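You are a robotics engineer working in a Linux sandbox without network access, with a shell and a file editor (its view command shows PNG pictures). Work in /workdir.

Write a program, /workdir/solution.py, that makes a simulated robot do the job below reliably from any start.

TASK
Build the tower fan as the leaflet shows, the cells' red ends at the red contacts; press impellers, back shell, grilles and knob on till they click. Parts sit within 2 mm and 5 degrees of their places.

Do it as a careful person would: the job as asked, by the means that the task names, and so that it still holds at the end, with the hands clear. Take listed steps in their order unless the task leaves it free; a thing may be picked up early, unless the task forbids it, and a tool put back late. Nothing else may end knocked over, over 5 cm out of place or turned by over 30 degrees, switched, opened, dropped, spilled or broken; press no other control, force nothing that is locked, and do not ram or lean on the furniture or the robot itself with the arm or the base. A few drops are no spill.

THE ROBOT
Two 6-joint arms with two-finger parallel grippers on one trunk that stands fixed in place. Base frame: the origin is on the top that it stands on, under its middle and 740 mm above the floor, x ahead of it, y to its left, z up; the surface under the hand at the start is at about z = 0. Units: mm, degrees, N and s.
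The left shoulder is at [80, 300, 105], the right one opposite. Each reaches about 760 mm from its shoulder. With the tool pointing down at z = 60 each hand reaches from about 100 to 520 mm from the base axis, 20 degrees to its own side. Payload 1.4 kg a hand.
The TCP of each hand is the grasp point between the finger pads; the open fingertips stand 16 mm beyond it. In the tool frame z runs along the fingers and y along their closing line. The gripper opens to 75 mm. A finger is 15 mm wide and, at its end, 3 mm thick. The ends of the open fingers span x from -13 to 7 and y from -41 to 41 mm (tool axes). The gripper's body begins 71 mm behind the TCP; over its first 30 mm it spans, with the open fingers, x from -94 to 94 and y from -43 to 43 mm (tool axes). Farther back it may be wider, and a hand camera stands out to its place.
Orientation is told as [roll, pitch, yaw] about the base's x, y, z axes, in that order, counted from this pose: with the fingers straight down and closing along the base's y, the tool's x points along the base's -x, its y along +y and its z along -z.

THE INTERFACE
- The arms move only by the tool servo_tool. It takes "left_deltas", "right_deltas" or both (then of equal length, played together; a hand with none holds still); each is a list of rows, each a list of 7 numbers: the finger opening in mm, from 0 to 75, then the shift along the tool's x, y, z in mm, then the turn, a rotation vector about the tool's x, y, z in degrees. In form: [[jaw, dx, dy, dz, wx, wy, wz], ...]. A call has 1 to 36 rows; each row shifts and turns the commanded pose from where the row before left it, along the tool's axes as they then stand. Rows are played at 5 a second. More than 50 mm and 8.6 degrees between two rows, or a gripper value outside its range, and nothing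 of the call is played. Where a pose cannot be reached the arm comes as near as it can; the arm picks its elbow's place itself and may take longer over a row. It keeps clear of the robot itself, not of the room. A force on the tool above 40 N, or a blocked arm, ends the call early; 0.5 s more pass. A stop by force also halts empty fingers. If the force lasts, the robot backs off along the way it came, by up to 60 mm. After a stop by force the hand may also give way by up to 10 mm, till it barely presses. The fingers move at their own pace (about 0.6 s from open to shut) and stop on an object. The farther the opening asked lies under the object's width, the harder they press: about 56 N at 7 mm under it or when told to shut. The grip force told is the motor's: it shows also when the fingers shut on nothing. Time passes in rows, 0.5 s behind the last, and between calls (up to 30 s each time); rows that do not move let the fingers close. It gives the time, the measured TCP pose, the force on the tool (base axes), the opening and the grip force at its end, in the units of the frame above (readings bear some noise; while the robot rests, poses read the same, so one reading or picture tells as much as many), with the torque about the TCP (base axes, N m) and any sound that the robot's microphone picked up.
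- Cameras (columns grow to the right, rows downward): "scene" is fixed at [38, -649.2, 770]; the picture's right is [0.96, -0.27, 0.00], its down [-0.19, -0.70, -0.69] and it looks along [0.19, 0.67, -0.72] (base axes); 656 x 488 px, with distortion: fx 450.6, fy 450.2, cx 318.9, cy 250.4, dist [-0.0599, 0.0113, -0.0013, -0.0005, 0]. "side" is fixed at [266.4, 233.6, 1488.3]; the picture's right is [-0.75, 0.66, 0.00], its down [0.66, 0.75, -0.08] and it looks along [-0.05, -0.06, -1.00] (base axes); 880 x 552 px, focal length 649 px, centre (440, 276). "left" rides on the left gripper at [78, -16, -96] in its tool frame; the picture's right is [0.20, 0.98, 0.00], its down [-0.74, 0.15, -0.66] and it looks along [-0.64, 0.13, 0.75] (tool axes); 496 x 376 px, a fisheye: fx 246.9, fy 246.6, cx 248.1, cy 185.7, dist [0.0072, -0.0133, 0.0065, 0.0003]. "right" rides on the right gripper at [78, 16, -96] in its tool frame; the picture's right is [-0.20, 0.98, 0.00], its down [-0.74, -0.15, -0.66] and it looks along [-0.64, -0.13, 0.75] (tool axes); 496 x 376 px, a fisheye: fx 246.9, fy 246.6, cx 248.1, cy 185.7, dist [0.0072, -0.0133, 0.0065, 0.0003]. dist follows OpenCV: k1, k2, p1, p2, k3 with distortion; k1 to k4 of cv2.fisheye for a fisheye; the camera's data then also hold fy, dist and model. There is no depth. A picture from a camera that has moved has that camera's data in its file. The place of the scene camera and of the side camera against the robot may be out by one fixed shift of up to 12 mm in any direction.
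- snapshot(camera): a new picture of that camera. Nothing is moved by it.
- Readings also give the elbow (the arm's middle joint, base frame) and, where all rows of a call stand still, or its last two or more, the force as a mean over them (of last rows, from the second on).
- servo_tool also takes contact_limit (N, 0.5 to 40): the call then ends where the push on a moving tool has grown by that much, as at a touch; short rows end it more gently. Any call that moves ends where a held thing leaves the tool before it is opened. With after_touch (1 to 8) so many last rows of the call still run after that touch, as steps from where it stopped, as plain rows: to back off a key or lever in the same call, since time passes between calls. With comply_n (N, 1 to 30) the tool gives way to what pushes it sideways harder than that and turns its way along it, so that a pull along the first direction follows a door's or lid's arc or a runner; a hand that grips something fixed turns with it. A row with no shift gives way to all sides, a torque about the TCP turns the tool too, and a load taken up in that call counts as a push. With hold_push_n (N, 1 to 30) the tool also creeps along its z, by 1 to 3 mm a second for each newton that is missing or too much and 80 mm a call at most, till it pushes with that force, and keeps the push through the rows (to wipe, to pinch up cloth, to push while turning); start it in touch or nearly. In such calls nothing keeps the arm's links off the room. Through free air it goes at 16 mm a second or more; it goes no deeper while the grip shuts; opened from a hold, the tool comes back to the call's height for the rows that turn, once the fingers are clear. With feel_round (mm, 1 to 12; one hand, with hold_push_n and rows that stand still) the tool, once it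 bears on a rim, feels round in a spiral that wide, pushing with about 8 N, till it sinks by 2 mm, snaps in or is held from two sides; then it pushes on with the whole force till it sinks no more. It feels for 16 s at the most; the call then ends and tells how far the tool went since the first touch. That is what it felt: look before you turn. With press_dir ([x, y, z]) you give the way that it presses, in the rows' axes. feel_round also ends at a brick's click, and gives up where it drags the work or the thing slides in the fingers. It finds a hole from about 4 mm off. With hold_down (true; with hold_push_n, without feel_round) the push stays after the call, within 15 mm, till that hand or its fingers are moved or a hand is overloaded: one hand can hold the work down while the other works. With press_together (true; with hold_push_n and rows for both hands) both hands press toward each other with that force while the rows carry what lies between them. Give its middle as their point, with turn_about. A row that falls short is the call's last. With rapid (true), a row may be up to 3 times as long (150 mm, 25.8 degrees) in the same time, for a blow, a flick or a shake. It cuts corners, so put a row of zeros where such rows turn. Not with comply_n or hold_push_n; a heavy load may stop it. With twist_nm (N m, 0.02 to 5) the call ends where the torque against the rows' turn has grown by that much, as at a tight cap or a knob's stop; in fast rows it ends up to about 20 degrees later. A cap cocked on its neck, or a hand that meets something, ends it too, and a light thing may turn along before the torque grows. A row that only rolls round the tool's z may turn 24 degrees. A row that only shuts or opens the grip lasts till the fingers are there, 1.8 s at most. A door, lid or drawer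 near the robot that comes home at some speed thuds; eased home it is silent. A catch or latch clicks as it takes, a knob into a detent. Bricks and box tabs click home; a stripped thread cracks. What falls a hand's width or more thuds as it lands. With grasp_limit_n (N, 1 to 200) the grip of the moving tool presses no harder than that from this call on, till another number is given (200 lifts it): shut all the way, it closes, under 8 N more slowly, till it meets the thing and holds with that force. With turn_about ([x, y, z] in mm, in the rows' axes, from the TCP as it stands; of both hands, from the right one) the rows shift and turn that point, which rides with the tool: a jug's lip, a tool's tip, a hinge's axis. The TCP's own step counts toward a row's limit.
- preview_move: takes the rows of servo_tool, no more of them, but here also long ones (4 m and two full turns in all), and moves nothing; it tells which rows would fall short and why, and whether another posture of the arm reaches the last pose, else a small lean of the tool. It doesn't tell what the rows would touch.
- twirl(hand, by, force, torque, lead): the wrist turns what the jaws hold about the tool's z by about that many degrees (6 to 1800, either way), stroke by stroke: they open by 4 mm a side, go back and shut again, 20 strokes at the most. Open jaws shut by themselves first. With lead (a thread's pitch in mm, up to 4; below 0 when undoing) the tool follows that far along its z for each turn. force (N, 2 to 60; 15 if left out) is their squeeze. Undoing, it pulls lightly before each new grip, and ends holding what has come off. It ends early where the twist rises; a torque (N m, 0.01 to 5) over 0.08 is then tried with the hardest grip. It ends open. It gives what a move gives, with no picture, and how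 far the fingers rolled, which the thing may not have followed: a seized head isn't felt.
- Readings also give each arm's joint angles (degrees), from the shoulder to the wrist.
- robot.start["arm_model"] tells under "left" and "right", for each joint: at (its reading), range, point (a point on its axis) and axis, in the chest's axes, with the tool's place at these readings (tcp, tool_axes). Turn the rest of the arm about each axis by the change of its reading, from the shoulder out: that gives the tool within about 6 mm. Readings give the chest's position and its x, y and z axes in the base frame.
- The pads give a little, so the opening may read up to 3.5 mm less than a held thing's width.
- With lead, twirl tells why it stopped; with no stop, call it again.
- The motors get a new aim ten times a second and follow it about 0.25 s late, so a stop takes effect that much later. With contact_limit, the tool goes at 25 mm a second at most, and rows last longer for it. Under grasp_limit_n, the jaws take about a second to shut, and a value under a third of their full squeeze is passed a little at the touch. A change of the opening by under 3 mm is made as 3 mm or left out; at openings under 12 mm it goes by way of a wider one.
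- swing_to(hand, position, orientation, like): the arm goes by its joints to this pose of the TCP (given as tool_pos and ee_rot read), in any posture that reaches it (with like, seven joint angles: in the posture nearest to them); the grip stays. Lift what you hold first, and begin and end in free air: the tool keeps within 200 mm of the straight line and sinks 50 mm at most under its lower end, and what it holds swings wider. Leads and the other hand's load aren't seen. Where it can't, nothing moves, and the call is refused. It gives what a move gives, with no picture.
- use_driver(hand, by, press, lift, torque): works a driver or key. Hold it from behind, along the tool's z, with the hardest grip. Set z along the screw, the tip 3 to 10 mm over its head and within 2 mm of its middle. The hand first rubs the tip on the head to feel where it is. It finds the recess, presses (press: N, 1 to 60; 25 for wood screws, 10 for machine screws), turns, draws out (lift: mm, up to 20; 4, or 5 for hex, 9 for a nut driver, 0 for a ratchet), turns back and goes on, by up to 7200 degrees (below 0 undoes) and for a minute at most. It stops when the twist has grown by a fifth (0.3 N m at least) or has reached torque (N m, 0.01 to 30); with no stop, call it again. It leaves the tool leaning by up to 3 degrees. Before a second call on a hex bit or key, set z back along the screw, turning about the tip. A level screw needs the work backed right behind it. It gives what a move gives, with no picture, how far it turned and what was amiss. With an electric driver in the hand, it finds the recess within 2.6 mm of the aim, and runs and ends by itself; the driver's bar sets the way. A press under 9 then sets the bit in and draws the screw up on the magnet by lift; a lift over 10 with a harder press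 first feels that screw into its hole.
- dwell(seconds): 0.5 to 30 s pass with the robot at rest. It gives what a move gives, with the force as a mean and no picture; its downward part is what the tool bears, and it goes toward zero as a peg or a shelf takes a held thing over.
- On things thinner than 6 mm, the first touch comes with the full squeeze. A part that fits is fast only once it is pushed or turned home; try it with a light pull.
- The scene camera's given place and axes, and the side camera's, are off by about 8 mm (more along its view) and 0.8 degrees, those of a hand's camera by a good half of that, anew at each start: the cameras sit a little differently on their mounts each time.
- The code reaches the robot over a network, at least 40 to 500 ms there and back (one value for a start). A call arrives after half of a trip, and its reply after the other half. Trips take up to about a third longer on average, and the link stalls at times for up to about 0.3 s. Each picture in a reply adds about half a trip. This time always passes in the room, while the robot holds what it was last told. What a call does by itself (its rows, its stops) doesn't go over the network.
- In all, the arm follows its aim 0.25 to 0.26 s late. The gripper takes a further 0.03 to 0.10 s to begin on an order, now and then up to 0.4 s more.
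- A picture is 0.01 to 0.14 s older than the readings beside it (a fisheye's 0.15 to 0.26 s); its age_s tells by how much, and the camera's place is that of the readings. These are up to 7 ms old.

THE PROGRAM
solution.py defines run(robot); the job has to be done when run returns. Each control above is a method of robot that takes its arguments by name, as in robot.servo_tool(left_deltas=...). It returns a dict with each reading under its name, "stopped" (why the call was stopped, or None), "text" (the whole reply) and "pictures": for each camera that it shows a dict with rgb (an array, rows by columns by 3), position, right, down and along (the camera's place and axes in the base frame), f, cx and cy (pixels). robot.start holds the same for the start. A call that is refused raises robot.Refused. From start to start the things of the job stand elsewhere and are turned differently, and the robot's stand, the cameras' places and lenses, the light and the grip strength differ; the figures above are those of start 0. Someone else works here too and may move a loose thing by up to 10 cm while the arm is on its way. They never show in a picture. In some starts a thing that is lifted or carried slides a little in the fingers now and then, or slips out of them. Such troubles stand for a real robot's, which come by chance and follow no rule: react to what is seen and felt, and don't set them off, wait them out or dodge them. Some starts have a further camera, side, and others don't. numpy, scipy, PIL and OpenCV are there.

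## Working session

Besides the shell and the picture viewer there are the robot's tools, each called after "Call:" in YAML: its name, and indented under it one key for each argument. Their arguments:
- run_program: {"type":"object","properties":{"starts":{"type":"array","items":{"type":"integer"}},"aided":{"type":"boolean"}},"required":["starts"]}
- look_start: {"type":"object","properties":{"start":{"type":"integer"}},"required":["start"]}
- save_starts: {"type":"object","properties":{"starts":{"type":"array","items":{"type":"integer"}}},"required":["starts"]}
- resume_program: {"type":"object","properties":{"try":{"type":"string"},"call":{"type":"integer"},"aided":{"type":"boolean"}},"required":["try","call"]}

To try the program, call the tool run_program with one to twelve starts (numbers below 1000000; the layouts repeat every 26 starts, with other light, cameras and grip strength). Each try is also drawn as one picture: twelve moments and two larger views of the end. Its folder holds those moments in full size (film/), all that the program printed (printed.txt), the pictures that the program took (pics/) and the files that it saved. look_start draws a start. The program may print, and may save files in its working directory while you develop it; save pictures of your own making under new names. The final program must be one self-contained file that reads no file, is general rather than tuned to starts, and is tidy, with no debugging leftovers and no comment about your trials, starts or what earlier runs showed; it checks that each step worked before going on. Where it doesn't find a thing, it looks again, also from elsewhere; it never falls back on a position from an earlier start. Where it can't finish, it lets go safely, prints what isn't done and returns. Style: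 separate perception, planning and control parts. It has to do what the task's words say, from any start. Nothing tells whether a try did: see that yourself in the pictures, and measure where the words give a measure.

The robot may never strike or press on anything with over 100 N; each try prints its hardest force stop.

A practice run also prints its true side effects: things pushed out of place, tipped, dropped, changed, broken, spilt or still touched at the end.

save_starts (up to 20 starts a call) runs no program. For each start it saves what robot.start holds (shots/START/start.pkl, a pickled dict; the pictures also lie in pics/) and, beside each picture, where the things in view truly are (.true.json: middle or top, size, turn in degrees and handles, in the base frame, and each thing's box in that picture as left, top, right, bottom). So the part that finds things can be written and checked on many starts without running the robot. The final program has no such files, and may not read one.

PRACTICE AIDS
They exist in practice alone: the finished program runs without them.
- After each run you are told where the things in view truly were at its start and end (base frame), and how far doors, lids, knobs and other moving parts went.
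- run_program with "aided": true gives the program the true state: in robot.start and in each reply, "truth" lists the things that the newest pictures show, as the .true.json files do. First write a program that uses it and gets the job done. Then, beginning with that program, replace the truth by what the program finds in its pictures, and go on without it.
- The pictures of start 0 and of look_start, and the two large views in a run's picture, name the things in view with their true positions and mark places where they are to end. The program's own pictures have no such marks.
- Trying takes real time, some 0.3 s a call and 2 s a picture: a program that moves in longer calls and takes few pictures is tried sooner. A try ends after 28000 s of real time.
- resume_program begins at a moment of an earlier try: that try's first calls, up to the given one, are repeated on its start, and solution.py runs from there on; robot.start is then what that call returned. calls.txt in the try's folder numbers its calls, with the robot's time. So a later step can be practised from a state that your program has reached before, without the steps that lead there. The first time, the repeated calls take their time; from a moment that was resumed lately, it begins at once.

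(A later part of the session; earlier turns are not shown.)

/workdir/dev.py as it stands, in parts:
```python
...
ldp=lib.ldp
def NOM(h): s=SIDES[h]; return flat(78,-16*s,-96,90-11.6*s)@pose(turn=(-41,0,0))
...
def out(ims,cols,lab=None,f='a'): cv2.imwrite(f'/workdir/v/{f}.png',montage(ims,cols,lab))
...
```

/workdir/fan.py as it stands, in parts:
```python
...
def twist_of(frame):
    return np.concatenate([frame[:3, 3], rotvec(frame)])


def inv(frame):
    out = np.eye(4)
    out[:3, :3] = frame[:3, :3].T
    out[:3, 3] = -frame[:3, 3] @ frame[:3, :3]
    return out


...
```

```bash
cd /workdir; cat src/a_head.py src/b_kin.py src/c_pic.py
```

```text
"""Builds the tower fan with two arms, by sight from the hand cameras.

Units are mm, degrees and N. Poses are 4x4 matrices. A small change of pose is a
"twist": a shift followed by a rotation vector.
"""
import itertools
import math

import cv2
import numpy as np

RAD = math.pi / 180
SIDES = {'left': 1, 'right': -1}


class Trouble(Exception):
    """A step that did not work."""


# ======================================================================= geometry

def rot(vector):
    return cv2.Rodrigues(np.array(vector, float) * RAD)[0]


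def rotvec(matrix):
    sine = np.array([matrix[2, 1] - matrix[1, 2], matrix[0, 2] - matrix[2, 0], matrix[1, 0] - matrix[0, 1]]) / 2
    if matrix[0, 0] + matrix[1, 1] + matrix[2, 2] < 2.99:
        return cv2.Rodrigues(np.ascontiguousarray(matrix[:3, :3]))[0].ravel() / RAD
    return sine / np.sinc(math.asin(norm(sine)) / math.pi) / RAD


def pose(shift=(0, 0, 0), turn=(0, 0, 0)):
    out = np.eye(4)
    out[:3, :3] = rot(turn)
    out[:3, 3] = shift
    return out


def moved(frame, twist):
    return frame @ pose(twist[:3], twist[3:])


def twist_of(frame):
    return np.concatenate([frame[:3, 3], rotvec(frame)])


def inv(frame):
    out = np.eye(4)
    out[:3, :3] = frame[:3, :3].T
    out[:3, 3] = -frame[:3, 3] @ frame[:3, :3]
    return out


def apply(frame, points):
    return np.asarray(points, float) @ frame[:3, :3].T + frame[:3, 3]


def adjoint(frame):
    """Turns a twist given in the frame into one given in its parent."""
    x, y, z = frame[:3, 3] * RAD
    out = np.zeros((6, 6))
    out[:3, :3] = out[3:, 3:] = frame[:3, :3]
    out[:3, 3:] = np.array([[0, -z, y], [z, 0, -x], [-y, x, 0]]) @ frame[:3, :3]
    return out


def norm(vectors):
    return np.sqrt((np.asarray(vectors) ** 2).sum(-1))


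def yaw_of(frame):
    return math.atan2(frame[1, 0], frame[0, 0]) / RAD


def tilt_of(frame):
    return math.acos(min(1.0, max(-1.0, frame[2, 2]))) / RAD


def flat(x, y, z=0.0, yaw=0.0):
    return pose((x, y, z), (0, 0, yaw))


def wrap(angle, period=360.0):
    return (angle + period / 2) % period - period / 2


# ===================================================================== kinematics

DOWN = np.diag([-1.0, 1.0, -1.0, 1.0])                  # the tool with its fingers straight down
ARM_BASE = np.array([60.0, 300.0, 105.0])               # of the left arm; the right one is its mirror image
SHOULDER, UPPER_ARM, FOREARM, FOREARM_BEND, WRIST = 20.0, 264.0, 252.24, 103.76, 74.0
TCP_FROM_WRIST = np.array([44.0, 0.0, 166.3])
JOINT_LOW = np.array([-148.0, -88, 2, -88, 2, -118])
JOINT_HIGH = np.array([173.0, 118, 175, 88, 178, 118])


def chain(side, q):
    """A point on each joint's axis, the axes, and the tool's pose."""
    swing = rot((0, 0, -side * q[0]))
    ahead, across, up = swing.T
    lean, rise = q[1] * RAD, (FOREARM_BEND - q[1] - q[2]) * RAD
    base = ARM_BASE * (1, side, 1)
    shoulder = base + SHOULDER * ahead
    elbow = shoulder + UPPER_ARM * (math.sin(lean) * ahead + math.cos(lean) * up)
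    knuckle = elbow + FOREARM * (math.cos(rise) * ahead + math.sin(rise) * up)
    pitched = swing @ rot((0, q[1] + q[2] + q[3] - 180, 0))
    wrist = knuckle - WRIST * pitched[:, 2]
    tool = np.eye(4)
    tool[:3, :3] = pitched @ rot((side * (q[4] - 90), 0, 0)) @ rot((0, 0, side * q[5])) @ DOWN[:3, :3]
    tool[:3, 3] = wrist + tool[:3, :3] @ TCP_FROM_WRIST
    points = np.array([base, shoulder, elbow, knuckle, wrist, wrist])
    axes = np.array([-side * up, across, across, across, side * pitched[:, 0], -side * tool[:3, 2]])
    return points, axes, tool


def forward(side, q):
    return chain(side, q)[2]


def jacobian(side, q, at):
    """Shift of the point `at` and turn of the tool, in base axes, for a degree of each joint."""
    points, axes, _ = chain(side, q)
    return np.vstack([np.cross(axes, at - points).T * RAD, axes.T])


def inverse(side, tool):
    """The joint angles for a pose of the tool, or None beyond the arm's length."""
    wrist = tool[:3, 3] - tool[:3, :3] @ TCP_FROM_WRIST - ARM_BASE * (1, side, 1)
    heading = math.atan2(wrist[1], wrist[0]) / RAD
    m = rot((0, 0, -heading)) @ tool[:3, :3] @ DOWN[:3, :3]
    pitch, roll, spin = math.atan2(m[0, 2], m[2, 2]), -math.asin(m[1, 2]), math.atan2(m[1, 0], m[1, 1])
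    out = math.hypot(wrist[0], wrist[1]) - SHOULDER + WRIST * math.sin(pitch)
    up = wrist[2] + WRIST * math.cos(pitch)
    span = math.hypot(out, up)
    if not 30 < span < UPPER_ARM + FOREARM - 6:
        return None
    lean = math.atan2(out, up) - math.acos((UPPER_ARM ** 2 + span ** 2 - FOREARM ** 2) / (2 * UPPER_ARM * span))
    rise = math.atan2(up - UPPER_ARM * math.cos(lean), out - UPPER_ARM * math.sin(lean))
    return np.array([-side * heading, lean / RAD, FOREARM_BEND - (lean + rise) / RAD,
                     180 - FOREARM_BEND + (pitch + rise) / RAD, 90 + side * roll / RAD, side * spin / RAD])


def joint_margin(q):
    return -99.0 if q is None else min((q - JOINT_LOW).min(), (JOINT_HIGH - q).min())


def read_tool(reply, hand):
    roll, pitch, yaw = reply[hand + '_ee_rot']
    return flat(*reply[hand + '_tool_pos'], yaw) @ pose(turn=(0, pitch, 0)) @ pose(turn=(roll, 0, 0)) @ DOWN


def read_joints(reply, hand):
    """The joint readings, made finer by the reading of the tool's pose."""
    q = np.delete(np.array(reply[hand + '_joint angles'], float), 2)
    told, model = read_tool(reply, hand), forward(SIDES[hand], q)
    weight = np.repeat([10.0, 25.0], 3)
    miss = np.concatenate([told[:3, 3] - model[:3, 3], rotvec(told @ inv(model))]) * weight
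    slope = jacobian(SIDES[hand], q, model[:3, 3]) * weight[:, None]
    return q + np.linalg.solve(slope.T @ slope + np.eye(6) * 800, slope.T @ miss)


# ================================================== perception: pictures and edges

class Picture:
    """One picture of a hand's fisheye camera, with the readings that belong to it."""

    def __init__(self, data, jaw):
        self.rgb = cv2.GaussianBlur(data['rgb'].astype(np.float32), (0, 0), 0.6)
        self.focal = np.array([data['f'], data.get('fy', data['f'])])
        self.centre = np.array([data['cx'], data['cy']])
        self.bend = np.array([*data['dist'][::-1], 1.0])
        self.size = np.array(self.rgb.shape[1::-1])
        self.jaw = jaw
        self.hidden = np.ones(self.rgb.shape[:2], np.uint8)
        cv2.circle(self.hidden, tuple(self.centre.astype(int)), int(1.08 * self.focal[0]), 0, -1)
        self.hidden[:3] = self.hidden[-3:] = self.hidden[:, :3] = self.hidden[:, -3:] = 1

    def project(self, points):
        """Pixels of points that are given in the camera's frame."""
        off = np.hypot(points[..., 0], points[..., 1]) + 1e-9
        angle = np.arctan2(off, points[..., 2])
        scale = angle * np.polyval(self.bend, np.minimum(angle, 1.3) ** 2) / off
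        return points[..., :2] * scale[..., None] * self.focal + self.centre

    def rays(self, pixels):
        plane = (np.asarray(pixels, float) - self.centre) / self.focal
        angle = off = norm(plane) + 1e-9
        for _ in range(3):
            angle = off / np.polyval(self.bend, angle ** 2)
        return np.concatenate([plane * (np.sin(angle) / off)[..., None], np.cos(angle)[..., None]], -1)

    def lookup(self, image, pixels):
        at = np.clip(np.rint(pixels), 0, self.size - 1).astype(int)
        return image[at[..., 1], at[..., 0]]

    def sample(self, pixels):
        return cv2.remap(self.rgb, pixels.astype(np.float32), None, cv2.INTER_LINEAR, borderMode=cv2.BORDER_REPLICATE)

    def cover(self, mask, points, margin):
        """Marks in the mask the hull of points that are given in the camera's frame."""
        hull = cv2.convexHull(np.rint(self.project(points)).astype(np.int32))
        cv2.fillConvexPoly(mask, hull, 1)
        if margin:
            cv2.polylines(mask, [hull], True, 1, 2 * margin)

    def find_edges(self, pixels, normals, tint, reach):
        """How far along each normal the nearest good edge lies, and its strength.

        The tint of an edge is the way that the colour changes along its normal; zeros stand for any change.
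        """
        steps = np.arange(-reach - 1, reach + 1.1, 0.5)
        line = pixels[:, None] + steps[:, None] * normals[:, None]
        aside = normals[:, None, ::-1] * (1, -1)
        profile = (self.sample(line - aside) + self.sample(line) + self.sample(line + aside)) / 3
        change = profile[:, 2:] - profile[:, :-2]
        slope = np.where(tint.any(1)[:, None], (change * tint[:, None]).sum(2), norm(change) / math.sqrt(3))
        before, middle, after = slope[:, :-2], slope[:, 1:-1], slope[:, 2:]
        steps = steps[2:-2]
        merit = np.where((middle >= before) & (middle > after), middle * np.exp(-0.5 * (steps / reach) ** 2), 0)
        pick = np.arange(len(pixels)), merit.argmax(1)
        before, middle, after = before[pick], middle[pick], after[pick]
        offset = steps[pick[1]] + 0.25 * (before - after) / np.minimum(before - 2 * middle + after, -1e-6)
        found = merit[pick] > 0
        return np.where(found, offset, 0), np.where(found, middle, 0)


# An outline is an array with a row for each point of a thing's edges: the point, the edge's direction, and its
# tint, which is how the colour on the edge's left differs from that on its right.
ANY, BRIGHT = (0, 0, 0), (1 / 3, 1 / 3, 1 / 3)
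RED, GREEN, BLUE = (1, 0, 0), (0, 1, 0), (0, 0, 1)


def edge_rows(points, directions, tint):
    return np.hstack([points, np.broadcast_to(directions, points.shape), np.broadcast_to(tint, points.shape)])


def polyline(corners, spacing, tint):
    rows = []
    for start, end in itertools.pairwise(np.array(corners, float)):
        length = norm(end - start)
        count = max(1, round(length / spacing))
        rows.append(edge_rows(start + np.outer((np.arange(count) + 0.5) / count, end - start),
                              (end - start) / length, tint))
    return np.vstack(rows)


def arc(centre, radius, spacing, tint, start=0.0, end=360.0):
    """A level arc; seen from above, its inside is on the left when the angle grows."""
    count = max(1, round(abs(end - start) * RAD * radius / spacing))
    angle = (start + (end - start) * (np.arange(count) + 0.5) / count) * RAD
    x, y, z = np.cos(angle), np.sin(angle), np.zeros(count)
    return edge_rows(centre + radius * np.stack([x, y, z], 1), np.sign(end - start) * np.stack([-y, x, z], 1), tint)


def match_outline(picture, outline, seen_at, reach, hidden):
    """Matches an outline, whose pose in the camera's frame is seen_at, with the picture's edges.

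    Gives for each point in view: how far off its edge lies, the edge's strength, and how the point moves
    across the edge with a twist of the thing.
    """
    points = apply(seen_at, outline[:, :3])
    pixels = picture.project(points)
    shown = picture.lookup(hidden, pixels) == 0
    outline, points, pixels = outline[shown], points[shown], pixels[shown]
    if not len(outline):
        return np.zeros(0), np.zeros(0), np.zeros((0, 6))
    drift = (picture.project(points[:, None] + 0.01 * seen_at[:3, :3].T) - pixels[:, None]) / 0.01
    along = (outline[:, 3:6, None] * drift).sum(1)
    normals = along[:, ::-1] * (1, -1) / (norm(along)[:, None] + 1e-9)
    offset, strength = picture.find_edges(pixels, normals, outline[:, 6:], reach)
    slope = (drift * normals[:, None]).sum(2)
    return offset, strength, np.hstack([slope, np.cross(outline[:, :3], slope) * RAD])


def edge_weights(offset, strength, reach):
    """Weak and far edges count little."""
    spread = max(0.45, reach / 3.5)
    return np.clip(strength / 6 - 0.3, 0, 1) / (spread ** 2 + offset ** 2) * (abs(offset) < 4 * spread)
```

```bash
cd /workdir; cat src/d_shapes.py src/e_fit.py src/f_rig.py
```

```text
# ================================================== perception: shapes of the parts
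#
# A part's frame lies in the middle of its underside, with z up. The front shell's lies in its top face, with x
# toward the round end. Each outline function takes the camera's place in that frame and a spacing of the points.

SHELL_TOP = 25.0                                        # height of the front shell's top face above the table
SHELL_END, SHELL_HALF, SHELL_WALL = 153.6, 30.1, 2.6
WELLS, WELL_RADIUS, BAY_END = (-0.5, 61.5, 123.5), 25.65, -31.0
BOARD_X = -131.5
YELLOW, LIME, LEAF, NAVY = (0.5, 0.5, -1), (0, 1, -0.4), (-1, 1, 0), (-0.7, 0, 0.7)


def ring(radius, z, spacing, tint, x=0.0, y=0.0):
    """A level circle, with the tint inside it or, for a radius below 0, outside."""
    return arc((x, y, z), abs(radius), spacing, tint, 0, math.copysign(360, radius))


def flanks(eye, radius, low, high, spacing, tint, foot=True):
    """The two sides of an upright cylinder, and the near part of its foot."""
    away = math.hypot(eye[0], eye[1])
    if away < radius * 1.15:
        return np.zeros((0, 9))
    heading, half = math.atan2(eye[1], eye[0]) / RAD, math.acos(radius / away) / RAD
    first, last = (radius * rot((0, 0, heading + turn))[:2, 0] for turn in (-half, half))
    rows = [polyline([(*first, high), (*first, low)], spacing * 1.5, tint),
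            polyline([(*last, low), (*last, high)], spacing * 1.5, tint)]
    if foot:
        rows.append(arc((0, 0, low), radius, spacing, tint, heading - half, heading + half))
    return np.vstack(rows)


def shell_rim(z, spacing, tint):
    end, half = -SHELL_END, SHELL_HALF
    return np.vstack([polyline([(WELLS[2], half, z), (end + 3, half, z)], spacing, tint),
                      polyline([(end, half - 3, z), (end, 3 - half, z)], spacing, tint),
                      polyline([(end + 3, -half, z), (WELLS[2], -half, z)], spacing, tint),
                      arc((WELLS[2], 0, z), half, spacing, tint, -90, 90)])


def front_outline(eye, spacing, wells=WELLS):
    end, half = SHELL_WALL - SHELL_END, SHELL_HALF - SHELL_WALL
    bay = polyline([(BAY_END, -half, 0), (end, -half, 0), (end, half, 0), (BAY_END, half, 0), (BAY_END, -half, 0)],
                   spacing * 1.5, BLUE)
    return np.vstack([shell_rim(0, spacing * 1.5, BLUE), bay] + [ring(-WELL_RADIUS, 0, spacing, BLUE, x) for x in wells])


BACK_TOP, COLLAR_TOP, COLLAR_OUT, COLLAR_IN, KNOB_HOLE = 36.5, 42.5, 26.8, 24.2, 4.0


def back_outline(eye, spacing):
    foot = shell_rim(0, spacing * 1.5, NAVY)
    facing = ((eye - foot[:, :3]) * foot[:, [4, 3, 5]] * (1, -1, 0)).sum(1) > 0.1 * norm(eye - foot[:, :3])
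    top = shell_rim(BACK_TOP, spacing * 1.5, BLUE)
    return np.vstack([top, foot[facing], ring(-KNOB_HOLE, BACK_TOP, spacing / 2, BLUE, BOARD_X)]
                     + [ring(-COLLAR_IN, COLLAR_TOP, spacing, BLUE, x) for x in WELLS])


# ============================================================ perception: fitting

class Fit:
    """A thing's pose in the camera's frame, and how well the picture bears it out."""

    def __init__(self, seen_at, information, matched, shown, total):
        self.seen_at, self.information, self.matched = seen_at, information, matched
        self.support = matched / max(shown, 1)
        self.shown = shown / max(total, 1)


def fit_outline(picture, outline_of, expected, spread, reaches, hidden=None, start=None):
    """Fits a thing that is expected at a pose in the camera's frame, give or take a twist of the size spread."""
    hidden = picture.hidden if hidden is None else hidden
    seen_at = expected if start is None else start
    prior = np.diag(1 / np.square(np.array(spread, float)))
    for count, reach in enumerate(reaches):
        if count % 3 == 0:
            eye = inv(seen_at)[:3, 3]
            outline = outline_of(eye, max(1.0, norm(eye) / 120))
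        offset, strength, slope = match_outline(picture, outline, seen_at, reach, hidden)
        step = np.zeros(6)
        for _ in range(2):
            weight = 0.25 * edge_weights(offset - slope @ step, strength, reach)
            information = slope.T @ (slope * weight[:, None])
            step = np.linalg.solve(information + prior,
                                   slope.T @ (weight * offset) + prior @ twist_of(inv(seen_at) @ expected))
        seen_at = moved(seen_at, step)
    matched = np.sum((abs(offset - slope @ step) < 0.7) & (strength > 2.5))
    return Fit(seen_at, information, matched, len(offset), len(outline))


def closing_in(reach):
    """Search widths in pixels, from reach down to the finest."""
    return [max(2, round(reach * 0.72 ** step)) for step in range(3 + round(math.log(reach / 2) / 0.33))]


# A finger's corners, with y counted outward from its pad: the tip, then up its outer edge, and up its back edge.
FINGER_FRONT = np.array([[4.8, 0, 16.2], [6.4, 1.8, 13.6], [7.0, 6.4, -13.5], [7.4, 23.2, -54.6], [4.5, 23.4, -61.8]])
FINGER_BACK = np.array([[-56.0, 1.7, -43.4], [-8.2, -0.4, 14.1], [4.8, 0, 16.2]])


def finger(corners, jaw, side):
    return (corners + (0, jaw / 2, 0)) * (1, side, 1)


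def finger_outline(jaw):
    edges = [FINGER_FRONT, FINGER_BACK] if jaw > 60 else [FINGER_FRONT]
    return np.vstack([polyline(finger(corners, jaw, side), 2, np.multiply(RED, side))
                      for side in (-1, 1) for corners in edges])


def hide_hand(picture, mount):
    """Marks what the hand itself covers in the picture."""
    tool = inv(mount)
    for side in (-1, 1):
        tip = np.vstack([FINGER_FRONT[:3], FINGER_BACK[1:], (-31, 0, -16)])
        root = np.vstack([FINGER_FRONT[2:], (-31, 0, -16), (-80, 0, -68), (-60, 20, -68), (8, 23, -68), (8, 0, -68)])
        for corners in (tip, root):
            picture.cover(picture.hidden, apply(tool, finger(corners, picture.jaw, side)), 2)
    plate = [(x, y, z) for x, z in ((7, -69), (7, -95), (-40, -69)) for y in np.linspace(-52, 52, 5)]
    picture.cover(picture.hidden, apply(tool, plate), 3)


def fit_mount(pictures, nominal):
    """Where the camera sits on the tool, from the fingers' outlines. Gives the pose and its information matrix."""
    prior = np.diag(1 / np.square([4, 4, 7, 0.5, 0.5, 0.5]))
    best = (-1, nominal, prior)
    for depth in (0, -8, 8):
        mount = moved(nominal, (0, 0, depth, 0, 0, 0))
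        for reach in [20] + closing_in(20):
            information, pull, matched = prior.copy(), prior @ twist_of(inv(mount) @ nominal), 0
            for picture in pictures:
                offset, strength, slope = match_outline(picture, finger_outline(picture.jaw), inv(mount), reach,
                                                        picture.hidden)
                weight = edge_weights(offset, strength, reach) * 0.1 / len(pictures)
                slope = -slope @ adjoint(mount)
                information += slope.T @ (slope * weight[:, None])
                pull += slope.T @ (weight * offset)
                matched += np.sum((abs(offset) < 0.7) & (strength > 2.5))
            mount = moved(mount, np.linalg.solve(information, pull))
        best = max(best, (matched, mount, information), key=lambda found: found[0])
    return best[1:]


# ======================================================= perception: self-calibration

class Rig:
    """Turns an arm's readings into true poses of its tool and camera.

    Its unknowns are, six each: the joints' offsets, their play, and small errors in the poses of the arm's base,
    of the fingers on the wrist, and of the camera on the tool.
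    """
    EXPECTED = np.concatenate([np.zeros(6), np.full(6, 0.14), np.zeros(18)])
    SPREAD = np.array([2.5] * 6 + [0.04] * 6 + [2, 2, 2, 0.4, 0.4, 0.2] + [1.5, 1.5, 2, 0.3, 0.3, 0.1] + [4] * 6)

    def __init__(self, side):
        self.side = side
        self.values = self.EXPECTED.copy()
        self.prior = np.diag(1 / self.SPREAD ** 2)
        self.seen_mount = flat(78, -16 * side, -96, 90 - 11.6 * side) @ pose(turn=(-41, 0, 0))
        self.adjust(0)

    def learn_mount(self, pictures):
        self.seen_mount, self.prior[24:, 24:] = fit_mount(pictures, self.seen_mount)
        self.adjust(0)

    def adjust(self, change):
        self.values = self.values + change
        self.offset, self.play = self.values[:6], self.values[6:12]
        foot = pose(ARM_BASE * (1, self.side, 1))
        self.base = moved(foot, self.values[12:18]) @ inv(foot)
        self.fingers = moved(np.eye(4), self.values[18:24])
        self.mount = moved(self.seen_mount, self.values[24:])

    def angles(self, q, way):
        """The links' angles, for readings q and the way (-1 to 1) that each joint last turned."""
        return q + self.offset - self.play * way

    def tool(self, angles):
        return self.base @ forward(self.side, angles) @ self.fingers

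    def solve(self, tool):
        return inverse(self.side, inv(self.base) @ tool @ inv(self.fingers))

    def camera(self, q, way):
        return self.tool(self.angles(q, way)) @ self.mount

    def camera_slope(self, q, way):
        """The camera's twist, in the base frame, for a unit of each unknown."""
        angles = self.angles(q, way)
        joints, tool = jacobian(self.side, angles, np.zeros(3)), self.tool(angles)
        return np.hstack([joints, -joints * way, adjoint(pose(ARM_BASE * (1, self.side, 1))), adjoint(tool),
                          adjoint(tool @ self.mount)])


def calibrate(rigs, places, sightings, rounds):
    """Adjusts the rigs, and the level poses of the things in places, to the sightings (view, thing, fit)."""
    size = len(Rig.SPREAD)
    first = {rig: size * n for n, rig in enumerate(rigs)}
    first.update({thing: size * len(rigs) + 3 * n for n, thing in enumerate(places)})
    total = size * len(rigs) + 3 * len(places)
    floor = np.diag(np.square([0.25] * 3 + [0.12] * 3))
    for count in range(rounds):
        information, pull = np.eye(total) * 1e-3, np.zeros(total)
        for rig in rigs:
            own = slice(first[rig], first[rig] + size)
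            information[own, own] = rig.prior
            pull[own] = rig.prior @ (Rig.EXPECTED - rig.values)
        slopes = {view: (view.camera, view.rig.camera_slope(view.q, view.way)) for view in {s[0] for s in sightings}}
        for view, thing, fit in sightings:
            camera, slope = slopes[view]
            seen = camera @ fit.seen_at
            miss = twist_of(inv(seen) @ places[thing])
            slope = np.hstack([adjoint(inv(seen)) @ slope, -np.eye(6)[:, [0, 1, 5]]])
            weight = np.linalg.solve(np.eye(6) + fit.information @ floor, fit.information)
            weight /= 1 + miss @ weight @ miss / (12 * 8.0 ** max(0, rounds - count - 2))
            own = np.r_[first[view.rig]:first[view.rig] + size, first[thing]:first[thing] + 3]
            information[np.ix_(own, own)] += slope.T @ weight @ slope
            pull[own] += slope.T @ weight @ miss
        change = np.linalg.solve(information, pull)
        for rig in rigs:
            rig.adjust(change[first[rig]:first[rig] + size])
        for thing in places:
            x, y, yaw = change[first[thing]:first[thing] + 3]
            places[thing] = places[thing] @ flat(x, y, 0, yaw)


class View:
    """A picture, with the readings of the arm that took it."""

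    def __init__(self, picture, rig, q, way):
        self.picture, self.rig, self.q, self.way = picture, rig, q, way

    @property
    def camera(self):
        return self.rig.camera(self.q, self.way)

    def on_level(self, pixels, z):
        """The points at the height z that show at these pixels."""
        camera = self.camera
        rays = self.picture.rays(pixels) @ camera[:3, :3].T
        return camera[:3, 3] + rays * ((z - camera[2, 3]) / np.minimum(rays[..., 2:], -0.05))
```

```bash
cd /workdir; cat src/g_find.py src/k_plan.py src/m_arm.py; cat dev.py ex.py solution.py
```

```text
# ===================================================== perception: finding the parts

def blue_bars(view, z):
    """Rough poses of the blue bars of a shell's size in a view, the likeliest first."""
    cell, picture = 5.0, view.picture
    red, _, blue = picture.rgb.transpose(2, 0, 1)
    score = np.where(picture.hidden > 0, 0, np.where(blue > 1.6 * red + 5, 1, -0.7)).astype(np.float32)
    x, y = np.meshgrid(np.arange(0, 700, cell), np.arange(-600, 600, cell), indexing='ij')
    top = picture.lookup(score, picture.project(apply(inv(view.camera), np.stack([x, y, np.full_like(x, z)], -1))))
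    if np.sum(top > 0) < 100:
        return []
    u, v = np.mgrid[-38:39, -38:39] * cell
    yaws, scores = np.arange(0, 180, 6), []
    for yaw in yaws:
        along, across = (abs(u * math.cos(a) + v * math.sin(a)) for a in (yaw * RAD, (yaw + 90) * RAD))
        kernel = 2.0 * ((along < SHELL_END) & (across < SHELL_HALF)) - ((along < SHELL_END + 25) & (across < 50))
        scores.append(cv2.filter2D(top, -1, kernel, borderType=cv2.BORDER_CONSTANT)
                      - 0.7 * cv2.filter2D((top < 0).astype(np.float32), -1, (kernel < 0) * 1.0,
                                           borderType=cv2.BORDER_CONSTANT))
    best, which = np.max(scores, 0), np.argmax(scores, 0)
    bars = []
    while len(bars) < 3 and best.max() > 90:
        at = np.unravel_index(best.argmax(), best.shape)
        bars.append(flat(x[at], y[at], 0, yaws[which[at]]))
        local = apply(inv(bars[-1]), np.stack([x, y, 0 * x], -1))
        best[(abs(local[..., 0]) < 2 * SHELL_END) & (abs(local[..., 1]) < 55)] = 0
    return bars


def fit_bar(view, outline_of, guesses):
    """The best fit of a shell's outline, starting from each of some rough poses."""
    world = inv(view.camera)
    spread = (25, 15, 12, 3, 3, 5)

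    def sparse(eye, spacing):
        return outline_of(eye, 3 * spacing)

    rough = [fit_outline(view.picture, sparse, world @ guess, spread, (14, 11, 8, 6, 4, 3)) for guess in guesses]
    best = max(rough, key=lambda fit: fit.matched * fit.support)
    return fit_outline(view.picture, outline_of, best.seen_at, spread, (6, 4, 3, 2))


def find_front_shell(views):
    """The front shell's rough pose, from views that may be out by some degrees, or None."""
    found = []
    for view in views:
        for bar in blue_bars(view, SHELL_TOP)[:2]:
            guesses = [bar @ flat(shift, 0, SHELL_TOP, yaw) for yaw in (0, 180) for shift in (0, -30, 30)]
            fit = fit_bar(view, front_outline, guesses)
            if fit.support > 0.87 and fit.shown > 0.3:
                seen = view.camera @ fit.seen_at
                found.append((fit.shown * fit.support ** 4, flat(*seen[:2, 3], SHELL_TOP, yaw_of(seen))))
    return max(found, key=lambda item: item[0])[1] if found else None


def sight_front_shell(view, shell, widely):
    """A fit of the empty front shell near its known pose, or None."""
    shifts = itertools.product((0, -25, 25), (0, -20, 20)) if widely else [(0, 0)]
    fit = fit_bar(view, front_outline, [shell @ flat(x, y) for x, y in shifts])
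    near = norm((view.camera @ fit.seen_at - shell)[:3, 3]) < (60 if widely else 20)
    return fit if near and fit.support > 0.86 and fit.shown > 0.2 else None


# ============================================================== planning: motions

def between(start, end, step=5.0):
    count = max(1, math.ceil(abs(end - start).max() / step))
    return [start + (end - start) * part / count for part in range(1, count + 1)]


def raised(tool, height):
    return pose((0, 0, height)) @ tool


def stance(rig, tool, margin=4.0):
    """Link angles that bring the TCP to its place, with the tool leaning outward no more than it must."""
    away = tool[:2, 3] - ARM_BASE[:2] * (1, rig.side)
    axis = np.array([away[1], -away[0], 0]) / norm(away)
    for lean in range(0, 66, 3):
        leaning = tool.copy()
        leaning[:3, :3] = rot(axis * lean) @ tool[:3, :3]
        angles = rig.solve(leaning)
        if angles is not None and joint_margin(angles - rig.offset) >= margin:
            return angles
    return None


def straight(rig, start, end, step):
    """Link angles along a straight way between two poses of the tool."""
    twist = twist_of(inv(start) @ end)
    count = max(1, math.ceil(norm(twist[:3]) / step))
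    return [stance(rig, moved(start, twist * part / count), 2.0) for part in range(1, count + 1)]


def lifted(rig, angles, height):
    """The angles with the shoulder turned back till the TCP is at least so high."""
    angles = angles.copy()
    for _ in range(3):
        tool = rig.tool(angles)
        arm = norm(tool[:2, 3] - ARM_BASE[:2] * (1, rig.side)) - SHOULDER
        angles[1] -= max(0.0, height - tool[2, 3]) / max(arm, 150) / RAD
    return angles


# ================================================================ control: one arm

FRICTION = np.array([0.37, 0.8, 0.75, 0.6, 0.7, 0.55])  # how far each joint trails its aim
STIFFNESS = np.array([80, 80, 80, 10, 10, 10]) * RAD    # N m for a degree


class Arm:
    """Moves one arm by its joints, allowing for their offsets, play and friction."""

    def __init__(self, robot, hand):
        self.robot, self.hand, self.side = robot, hand, SIDES[hand]
        self.rig = Rig(self.side)
        self.reply = robot.start
        self.aim = read_tool(robot.start, hand)
        self.q = read_joints(robot.start, hand)
        self.way, self.bias = np.zeros(6), np.zeros(6)
        self.jaw = 75.0

    @property
    def angles(self):
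        return self.rig.angles(self.q, self.way)

    @property
    def tool(self):
        return self.rig.tool(self.angles)

    @property
    def width(self):
        return self.reply[self.hand + '_grip_width']

    def look(self):
        picture = Picture(self.robot.snapshot(camera=self.hand)['pictures'][self.hand], self.width)
        return View(picture, self.rig, self.q, self.way)

    def send(self, aims, jaw=None):
        """Plays a row for each aim, which are joint readings, and more rows where one would be too long."""
        self.jaw = self.jaw if jaw is None else float(np.clip(jaw, 0, 75))
        rows, last = [], inverse(self.side, self.aim)
        for aim in aims:
            step = twist_of(inv(self.aim) @ forward(self.side, aim))
            count = 1 + int(max(norm(step[:3]) / 47, norm(step[3:]) / 8.2))
            for part in range(1, count + 1):
                tool = forward(self.side, last + (aim - last) * part / count)
                rows.append([self.jaw] + twist_of(inv(self.aim) @ tool).tolist())
                self.aim = tool
            last = aim
        for first in range(0, len(rows), 36):
            self.reply = self.robot.servo_tool(**{self.hand + '_deltas': rows[first:first + 36]})
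            if self.reply['stopped'] or any('out of reach' in key for key in self.reply):
                break
        else:
            self.take_readings(aims)
            return
        self.take_readings([])
        self.aim = forward(self.side, self.q)
        raise Trouble(f"the {self.hand} arm was stopped: {self.reply['stopped'] or 'out of reach'}")

    def take_readings(self, aims):
        """Reads the joints, and works out from the aims on the way which way each of them last turned."""
        q, before = read_joints(self.reply, self.hand), self.q
        for aim in [*aims, None]:
            after = q if aim is None else np.clip(before, aim - self.bias - FRICTION - 0.3, aim - self.bias + FRICTION + 0.3)
            turned = after - before
            if aim is None:
                turned = np.where(abs(before - self.q) > 0.3, 0, turned)
            self.way = np.clip(self.way + np.where(abs(turned) > 0.06, turned, 0) / 0.15, -1, 1)
            before = after
        self.q = q

    def aims_for(self, path):
        """Aims that lead the links through the angles of a path. Joints that need not turn are left at rest."""
        aims, last, way, lead = [], self.angles, self.way, np.zeros(6)
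        for angles in path:
            turns = abs(angles - last) > 0.12
            way = np.where(turns, np.sign(angles - last), way)
            last, lead = np.where(turns, angles, last), np.where(turns, way * FRICTION, lead)
            aims.append(np.where(lead != 0, angles - self.rig.offset + self.rig.play * way + lead, self.q) + self.bias)
        return aims

    def follow(self, path, jaw=None, rest=1):
        """Moves through free air along a path of link angles."""
        start, aims = self.angles, self.aims_for(path)
        self.send(aims + aims[-1:] * rest, jaw)
        run = abs(path[-1] - (path[-2] if len(path) > 1 else start)) > 0.5
        self.bias += 0.25 * run * np.clip(path[-1] - self.angles, -0.5, 0.5) * (rest > 0)

    def grip(self, jaw, rows=1):
        self.send([self.q + self.bias] * rows, jaw)


from fan import *; import lib,pickle,glob,time,sys
from mont import montage
np.set_printoptions(precision=2,suppress=True,linewidth=170)
KS=[0,1,3,5,6,9,11,14,16,18,21,23]
ldp=lib.ldp
def NOM(h): s=SIDES[h]; return flat(78,-16*s,-96,90-11.6*s)@pose(turn=(-41,0,0))
def show(P,items=(),s=2,box=None,gain=1.3,mask=None):
    im=np.clip(P.rgb[:,:,::-1]*gain,0,255).astype(np.uint8)
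    if mask is not None: im[mask>0,1]//=2
    x0,y0,x1,y1=box if box is not None else (0,0,496,376)
    im=cv2.warpAffine(im,np.array([[s,0,(.5-x0)*s-.5],[0,s,(.5-y0)*s-.5]],float),(int((x1-x0)*s),int((y1-y0)*s)),flags=cv2.INTER_CUBIC)
    for it in items:
        T,O=it[:2]; col=it[2] if len(it)>2 else (0,0,255)
        if callable(O): e=inv(T)[:3,3]; O=O(e,max(1,norm(e)/120))
        for u in (P.project(apply(T,O[:,:3]))+.5-(x0,y0))*s-.5:
            if abs(u).max()<3000: cv2.circle(im,(int(u[0]*16),int(u[1]*16)),6 if s>2 else 1,col,-1,cv2.LINE_AA,4)
    return im
def crop(P,T,items,r=45,s=4,c=(0,0,10),**k):
    u=P.project(apply(T,c)); return show(P,items,s,(u[0]-r,u[1]-r,u[0]+r,u[1]+r),**k)
def out(ims,cols,lab=None,f='a'): cv2.imwrite(f'/workdir/v/{f}.png',montage(ims,cols,lab))
def scan(k,run='009'):
    D=ldp(f'runs/{run}_start{k}/scan.pkl'); rigs={h:Rig(SIDES[h]) for h in SIDES}; V=[]; way={}
    for d in D:
        h=d['h']; way[h]=np.where(abs(d['dir'])>1.5,np.sign(d['dir']),way.get(h,0))
        V.append(View(Picture(d['pic'],d['r'][h+'_grip_width']),rigs[h],read_joints(d['r'],h),way[h]))
    for r in rigs.values():
        Ps=[v.picture for v in V if v.rig is r]; r.learn_mount([Ps[i] for i in (0,3,7,7)])
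        for P in Ps: hide_hand(P,r.mount)
    return rigs,V[:12],D[0]['r']['truth']
from dev import *
import fan
SCAN=np.array([[29,-13,127,74,136,-103],[14,-12,125,83,138,-80],[-4,10,90,84,106,-32],[20,8,92,75,90,20],[-14,8,84,74,79,85],[10,7,95,72,60,95]],float)
LOG=[]
_look=Arm.look
def look(self,tag=''):
    s=self.robot.snapshot(camera=self.hand); data=s['pictures'][self.hand]
    v=View(Picture(data,self.width),self.rig,self.q,self.way)
    if getattr(self,'ready',0): hide_hand(v.picture,self.rig.mount)
    LOG.append(dict(h=self.hand,tag=tag,pic=data,jaw=self.width,q=self.q,way=self.way,truth=self.reply.get('truth'),t=self.reply['t']))
    return v
Arm.look=look
def save(arms,**k): pickle.dump(dict(log=LOG,rigs={h:a.rig for h,a in arms.items()},**k),open('log.pkl','wb'))
def travel(a,goal,jaw=None,H=125,rest=1):
    s=a.angles; up=lifted(a.rig,s,H); dn=lifted(a.rig,goal,H)
    path=(between(s,up) if abs(up-s).max()>.5 else [])+[lifted(a.rig,q,H) for q in between(up,dn,6)]+(between(dn,goal,3) if abs(dn-goal).max()>.5 else [])
    a.follow(path,jaw,rest)
PARK=np.array([0,5,95,75,90,0.])
def setup(robot):
    arms={h:Arm(robot,h) for h in SIDES}; V=[]
    for h,a in arms.items():
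        W=[]
        for i,q in enumerate(SCAN[::-1]):
            travel(a,q,75 if i%2==0 else 0,rest=2); W.append(a.look('scan'))
        a.rig.learn_mount([v.picture for v in W[:5]]); a.ready=1
        for v in W: hide_hand(v.picture,a.rig.mount)
        V+=W
    rigs=[a.rig for a in arms.values()]; places={'shell':find_front_shell(V)}
    for wide in (1,0):
        S=[(v,'shell',f) for v in V for f in [sight_front_shell(v,places['shell'],wide)] if f]; calibrate(rigs,places,S,5)
    for h,a in arms.items():
        sh=places['shell']; base=ARM_BASE[:2]*(1,a.side); x=apply(inv(sh),[*base,0])[0]
        for spin,dx,z in ((70,60,115),(20,0,100),(-40,60,105),(-85,0,100)):
            p=apply(sh,[np.clip(x,-100,100)+dx*a.side,0,0]); d=p[:2]-base; hd=math.atan2(d[1],d[0])/RAD; p[:2]=base+d*min(1,470/norm(d))
            q=stance(a.rig,flat(p[0],p[1],z,hd+spin*a.side)@DOWN)
            travel(a,q,0,rest=2); v=a.look('cal'); V.append(v); f=sight_front_shell(v,places['shell'],1)
            if f: S.append((v,'shell',f)); calibrate(rigs,places,S,4)
        travel(a,PARK,75)
    return arms,places,S,V
import sys
sys.path.insert(0,'/workdir')
from ex import *
G={'motor':35.5,'impeller':19.5,'duct':24,'cell':19,'board':21,'back':30,'grille':19,'knob':20}
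def run(robot):
    arms,places,S,V=setup(robot)
    print(len(S),twist_of(places['shell']))
    try:
      for kind,z in G.items():
        C=[]
        for t in arms['left'].reply['truth']:
            if kind not in t['name']: continue
            for h,a in arms.items():
                d=np.array(t['centre'][:2])-ARM_BASE[:2]*(1,a.side); hd=math.atan2(d[1],d[0])/RAD
                yaw=hd if kind not in('cell','board','back') else hd+wrap(t['yaw']-hd,90 if kind=='board' else 180)
                if 190<norm(d)<440 and t['centre'][0]>110: C.append((abs(norm(d)-300),h,t,yaw,hd))
        if not C: print('none',kind); continue
        _,h,t,yaw,hd=min(C,key=lambda c:c[0]); a=arms[h]
        T=flat(*t['centre'][:2],z+t['foot_top_z'][0],yaw)@DOWN@pose((1.5,0,0))
        for sp,up in ((60,75),(-60,75)):
            travel(a,stance(a.rig,flat(*t['centre'][:2],z+up,hd+sp)@DOWN),75,rest=2); a.look(kind+' hover')
        travel(a,stance(a.rig,raised(T,55)),75,rest=2); a.look(kind+' hover')
        a.follow(straight(a.rig,a.tool,T,12),rest=2); e=(a.tool-T)[:3,3]; a.look(kind+' open')
        a.grip(0); w=a.width; a.look(kind+' shut')
        T=a.tool; a.follow(straight(a.rig,T,raised(T,50),15),rest=2); a.look(kind+' held')
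        print(kind,h,e,w,a.width,a.reply[h+'_grip_force'],a.bias)
        a.follow(straight(a.rig,a.tool,raised(T,.5),10),rest=2); a.grip(min(75,w+15)); a.follow(straight(a.rig,a.tool,raised(T,55),15)); travel(a,PARK,75)
      r=robot.preview_move(left_deltas=[[75,200,0,0,0,0,0],[75,100,0,50,0,0,0]]); print({k:v for k,v in r.items() if k!='truth'})
    finally: save(arms,places=places)
```

View /workdir/start0/pics/000_scene.png

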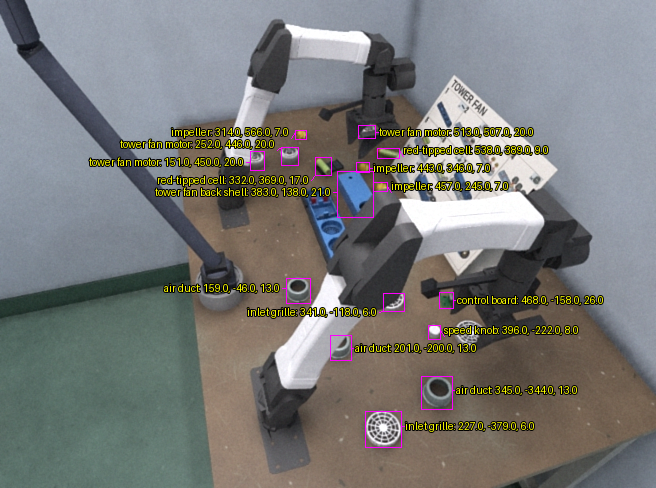

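```bash
cd /workdir; export OMP_NUM_THREADS=1; cat mont.py; cat > t.py <<'E'
from dev import *
for k in (0,4,13,17):
    D=ldp(f'runs/010_start{k}/log.pkl')
    print(k,[(l['h'][0],l['tag']) for l in D['log']][18:])
    for h,r in D['rigs'].items(): print(h,r.values[:6],r.values[12:18],r.values[18:24],twist_of(inv(NOM(h))@r.mount))
    if k==4:
        for t in D['log'][0]['truth']: print(t)
D=ldp(f'runs/010_start4/log.pkl')
ims=[cv2.cvtColor(l['pic']['rgb'],cv2.COLOR_RGB2BGR) for l in D['log'][:20]]
out(ims,4,[f"{i} {l['h']} {l['tag']}" for i,l in enumerate(D['log'][:20])])
E
python3 t.py
```

```text
import cv2, numpy as np, sys
def montage(ims, cols, labels=None):
    h=max(i.shape[0] for i in ims); w=max(i.shape[1] for i in ims)
    rows=(len(ims)+cols-1)//cols
    M=np.zeros((rows*h,cols*w,3),np.uint8)
    for k,i in enumerate(ims):
        if i.ndim==2: i=cv2.cvtColor(i,cv2.COLOR_GRAY2BGR)
        M[k//cols*h:k//cols*h+i.shape[0],k%cols*w:k%cols*w+i.shape[1]]=i
        if labels: cv2.putText(M,str(labels[k]),(k%cols*w+4,k//cols*h+18),0,0.6,(0,255,255),2)
    return M
0 [('r', 'cal'), ('r', 'cal'), ('l', 'motor hover'), ('l', 'motor hover'), ('l', 'motor hover'), ('l', 'motor open'), ('l', 'motor shut'), ('l', 'motor held'), ('l', 'impeller hover'), ('l', 'impeller hover'), ('l', 'impeller hover'), ('l', 'impeller open'), ('l', 'impeller shut'), ('l', 'impeller held'), ('r', 'duct hover'), ('r', 'duct hover'), ('r', 'duct hover'), ('r', 'duct open'), ('r', 'duct shut'), ('r', 'duct held'), ('l', 'cell hover'), ('l', 'cell hover'), ('l', 'cell hover'), ('l', 'cell open'), ('l', 'cell shut'), ('l', 'cell held'), ('r', 'board hover'), ('r', 'board hover'), ('r', 'board hover'), ('r', 'board open'), ('r', 'board shut'), ('r', 'board held'), ('l', 'back hover'), ('l', 'back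 hover'), ('l', 'back hover'), ('l', 'back open'), ('l', 'back shut'), ('l', 'back held'), ('r', 'grille hover'), ('r', 'grille hover'), ('r', 'grille hover'), ('r', 'grille open'), ('r', 'grille shut'), ('r', 'grille held'), ('r', 'knob hover'), ('r', 'knob hover'), ('r', 'knob hover'), ('r', 'knob open'), ('r', 'knob shut'), ('r', 'knob held')]
left [-0.48  0.4   0.17 -0.41 -2.58  0.91] [-0.21  2.04 -2.09  0.47 -0.34  0.  ] [ 1.08  0.05 -4.33 -0.3   0.04 -0.  ] [ 5.3   1.41  9.22 -0.    0.78 -0.04]
right [-0.97  1.61 -1.44  2.77 -0.68 -0.74] [ 0.05 -1.89  0.57 -0.24 -0.84 -0.01] [ 1.07  0.25  1.23  0.06  0.06 -0.  ] [-4.47 -0.42 -1.    0.13  0.28 -0.29]
4 [('r', 'cal'), ('r', 'cal'), ('l', 'motor hover'), ('l', 'motor hover'), ('l', 'motor hover'), ('l', 'motor open'), ('l', 'motor shut'), ('l', 'motor held'), ('l', 'impeller hover'), ('l', 'impeller hover'), ('l', 'impeller hover'), ('l', 'impeller open'), ('l', 'impeller shut'), ('l', 'impeller held'), ('r', 'duct hover'), ('r', 'duct hover'), ('r', 'duct hover'), ('r', 'duct open'), ('r', 'duct shut'), ('r', 'duct held'), ('l', 'cell hover'), ('l', 'cell hover'), ('l', 'cell hover'), ('l', 'cell open'), ('l', 'cell shut'), ('l', 'cell held'), ('l', 'back hover'), ('l', 'back hover'), ('l', 'back hover'), ('l', 'back open'), ('l', 'back shut'), ('l', 'back held'), ('r', 'grille hover'), ('r', 'grille hover'), ('r', 'grille hover'), ('r', 'grille open'), ('r', 'grille shut'), ('r', 'grille held'), ('r', 'knob hover'), ('r', 'knob hover'), ('r', 'knob hover'), ('r', 'knob open'), ('r', 'knob shut'), ('r', 'knob held')]
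left [ 1.81  0.73  0.52  0.65 -0.39  1.78] [-0.19 -0.05 -0.63 -0.21 -0.69 -0.01] [ 0.74 -0.46 -0.7  -0.17  0.09 -0.  ] [ 4.68  1.75  4.59  0.07  0.49 -0.35]
right [0. 0. 0. 0. 0. 0.] [0. 0. 0. 0. 0. 0.] [0. 0. 0. 0. 0. 0.] [ 1.51  2.16 -4.75 -0.07  0.42  0.33]
{'name': 'tower fan motor', 'centre': [346.0, 276.0, 20.0], 'size': [50.0, 50.0, 39.0], 'yaw': 103.0, 'tilt': 0, 'foot_top_z': [0.0, 39.0]}
{'name': 'air duct', 'centre': [157.0, -93.0, 13.0], 'size': [52.0, 52.0, 26.0], 'yaw': 115.0, 'tilt': 0, 'foot_top_z': [0.0, 26.0]}
{'name': 'tower fan motor', 'centre': [147.0, 2.0, 20.0], 'size': [50.0, 50.0, 39.0], 'yaw': -156.0, 'tilt': 0, 'foot_top_z': [0.0, 39.0]}
{'name': 'air duct', 'centre': [359.0, -209.0, 13.0], 'size': [52.0, 52.0, 26.0], 'yaw': -24.0, 'tilt': 0, 'foot_top_z': [0.0, 26.0]}
{'name': 'tower fan motor', 'centre': [235.0, 409.0, 20.0], 'size': [50.0, 50.0, 39.0], 'yaw': -20.0, 'tilt': 0, 'foot_top_z': [0.0, 39.0]}
{'name': 'air duct', 'centre': [535.0, -349.0, 13.0], 'size': [52.0, 52.0, 26.0], 'yaw': 174.0, 'tilt': 0, 'foot_top_z': [0.0, 26.0]}
{'name': 'red-tipped cell', 'centre': [439.0, 278.0, 17.0], 'size': [65.0, 17.0, 17.0], 'yaw': -99.0, 'tilt': 0, 'foot_top_z': [8.0, 25.0]}
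{'name': 'red-tipped cell', 'centre': [340.0, 406.0, 9.0], 'size': [65.0, 17.0, 17.0], 'yaw': 8.0, 'tilt': 0, 'foot_top_z': [0.0, 17.0]}
{'name': 'control board', 'centre': [106.0, -177.0, 26.0], 'size': [30.0, 46.0, 51.0], 'yaw': 38.0, 'tilt': 0, 'foot_top_z': [0.0, 51.0]}
{'name': 'impeller', 'centre': [467.0, 83.0, 7.0], 'size': [37.0, 37.0, 14.0], 'yaw': 54.0, 'tilt': 0, 'foot_top_z': [0.0, 15.0]}
{'name': 'impeller', 'centre': [117.0, 194.0, 7.0], 'size': [37.0, 37.0, 14.0], 'yaw': -54.0, 'tilt': 0, 'foot_top_z': [0.0, 15.0]}
{'name': 'impeller', 'centre': [312.0, 353.0, 7.0], 'size': [37.0, 37.0, 14.0], 'yaw': 15.0, 'tilt': 0, 'foot_top_z': [0.0, 15.0]}
{'name': 'tower fan back shell', 'centre': [377.0, 18.0, 21.0], 'size': [307.0, 60.0, 42.0], 'yaw': -88.0, 'tilt': 0, 'foot_top_z': [0.0, 43.0]}
{'name': 'speed knob', 'centre': [462.0, -298.0, 8.0], 'size': [22.0, 22.0, 15.0], 'yaw': -167.0, 'tilt': 0, 'foot_top_z': [0.0, 15.0]}
{'name': 'inlet grille', 'centre': [410.0, -507.0, 6.0], 'size': [59.0, 59.0, 12.0], 'yaw': 62.0, 'tilt': 0, 'foot_top_z': [0.0, 12.0]}
{'name': 'inlet grille', 'centre': [268.0, -252.0, 6.0], 'size': [59.0, 59.0, 12.0], 'yaw': 157.0, 'tilt': 0, 'foot_top_z': [0.0, 12.0]}
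13 [('r', 'cal'), ('r', 'cal'), ('l', 'motor hover'), ('l', 'motor hover'), ('l', 'motor hover'), ('l', 'motor open'), ('l', 'motor shut'), ('l', 'motor held'), ('l', 'impeller hover'), ('l', 'impeller hover'), ('l', 'impeller hover'), ('l', 'impeller open'), ('l', 'impeller shut'), ('l', 'impeller held'), ('r', 'duct hover'), ('r', 'duct hover'), ('r', 'duct hover'), ('r', 'duct open'), ('r', 'duct shut'), ('r', 'duct held'), ('l', 'cell hover'), ('l', 'cell hover'), ('l', 'cell hover'), ('l', 'cell open'), ('l', 'cell shut'), ('l', 'cell held'), ('r', 'board hover'), ('r', 'board hover'), ('r', 'board hover'), ('r', 'board open'), ('r', 'board shut'), ('r', 'board held'), ('l', 'back hover'), ('l', 'back hover'), ('l', 'back hover'), ('l', 'back open'), ('l', 'back shut'), ('l', 'back held'), ('r', 'grille hover'), ('r', 'grille hover'), ('r', 'grille hover'), ('r', 'grille open'), ('r', 'grille shut'), ('r', 'grille held'), ('r', 'knob hover'), ('r', 'knob hover'), ('r', 'knob hover'), ('r', 'knob open'), ('r', 'knob shut'), ('r', 'knob held')]
left [-2.67  0.11  1.21  1.09  1.   -1.78] [ 0.26 -0.92 -2.88  0.56 -0.6   0.02] [ 0.59  0.67 -4.54 -0.23  0.13 -0.  ] [ 1.71 -0.39 11.25  0.29  0.25  0.25]
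right [ 1.72  1.1  -2.36 -2.63 -2.42 -3.31] [-0.31  0.86 -0.22 -0.03 -0.21  0.01] [ 0.87  0.75  1.55  0.19  0.06 -0.01] [-2.02 -0.58 -1.29  0.33  0.11  0.22]
17 [('r', 'cal'), ('r', 'cal'), ('l', 'motor hover'), ('l', 'motor hover'), ('l', 'motor hover'), ('l', 'motor open'), ('l', 'motor shut'), ('l', 'motor held'), ('l', 'impeller hover'), ('l', 'impeller hover'), ('l', 'impeller hover'), ('l', 'impeller open'), ('l', 'impeller shut'), ('l', 'impeller held'), ('r', 'duct hover'), ('r', 'duct hover'), ('r', 'duct hover'), ('r', 'duct open'), ('r', 'duct shut'), ('r', 'duct held'), ('l', 'cell hover'), ('l', 'cell hover'), ('l', 'cell hover'), ('l', 'cell open'), ('l', 'cell shut'), ('l', 'cell held'), ('r', 'board hover'), ('r', 'board hover'), ('r', 'board hover'), ('r', 'board open'), ('r', 'board shut'), ('r', 'board held'), ('l', 'back hover'), ('l', 'back hover'), ('l', 'back hover'), ('l', 'back open'), ('l', 'back shut'), ('l', 'back held'), ('l', 'grille hover'), ('l', 'grille hover'), ('l', 'grille hover'), ('l', 'grille open'), ('l', 'grille shut'), ('l', 'grille held'), ('r', 'knob hover'), ('r', 'knob hover'), ('r', 'knob hover'), ('r', 'knob open'), ('r', 'knob shut'), ('r', 'knob held')]
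left [ 0.13  0.2  -0.19 -2.31  0.97  0.3 ] [-0.12 -0.48 -1.48 -0.06 -0.47 -0.  ] [ 0.79 -0.68 -0.76 -0.13 -0.06  0.  ] [-3.31  2.97  1.88 -0.26 -0.31 -0.42]
right [-0.96  0.62 -0.27 -1.36 -1.46  0.92] [-0.03  0.44 -0.03 -0.24 -0.55 -0.01] [ 0.69  0.08 -1.37  0.02 -0.03  0.  ] [-1.88  0.64 -2.99  0.01  0.45  0.41]
```

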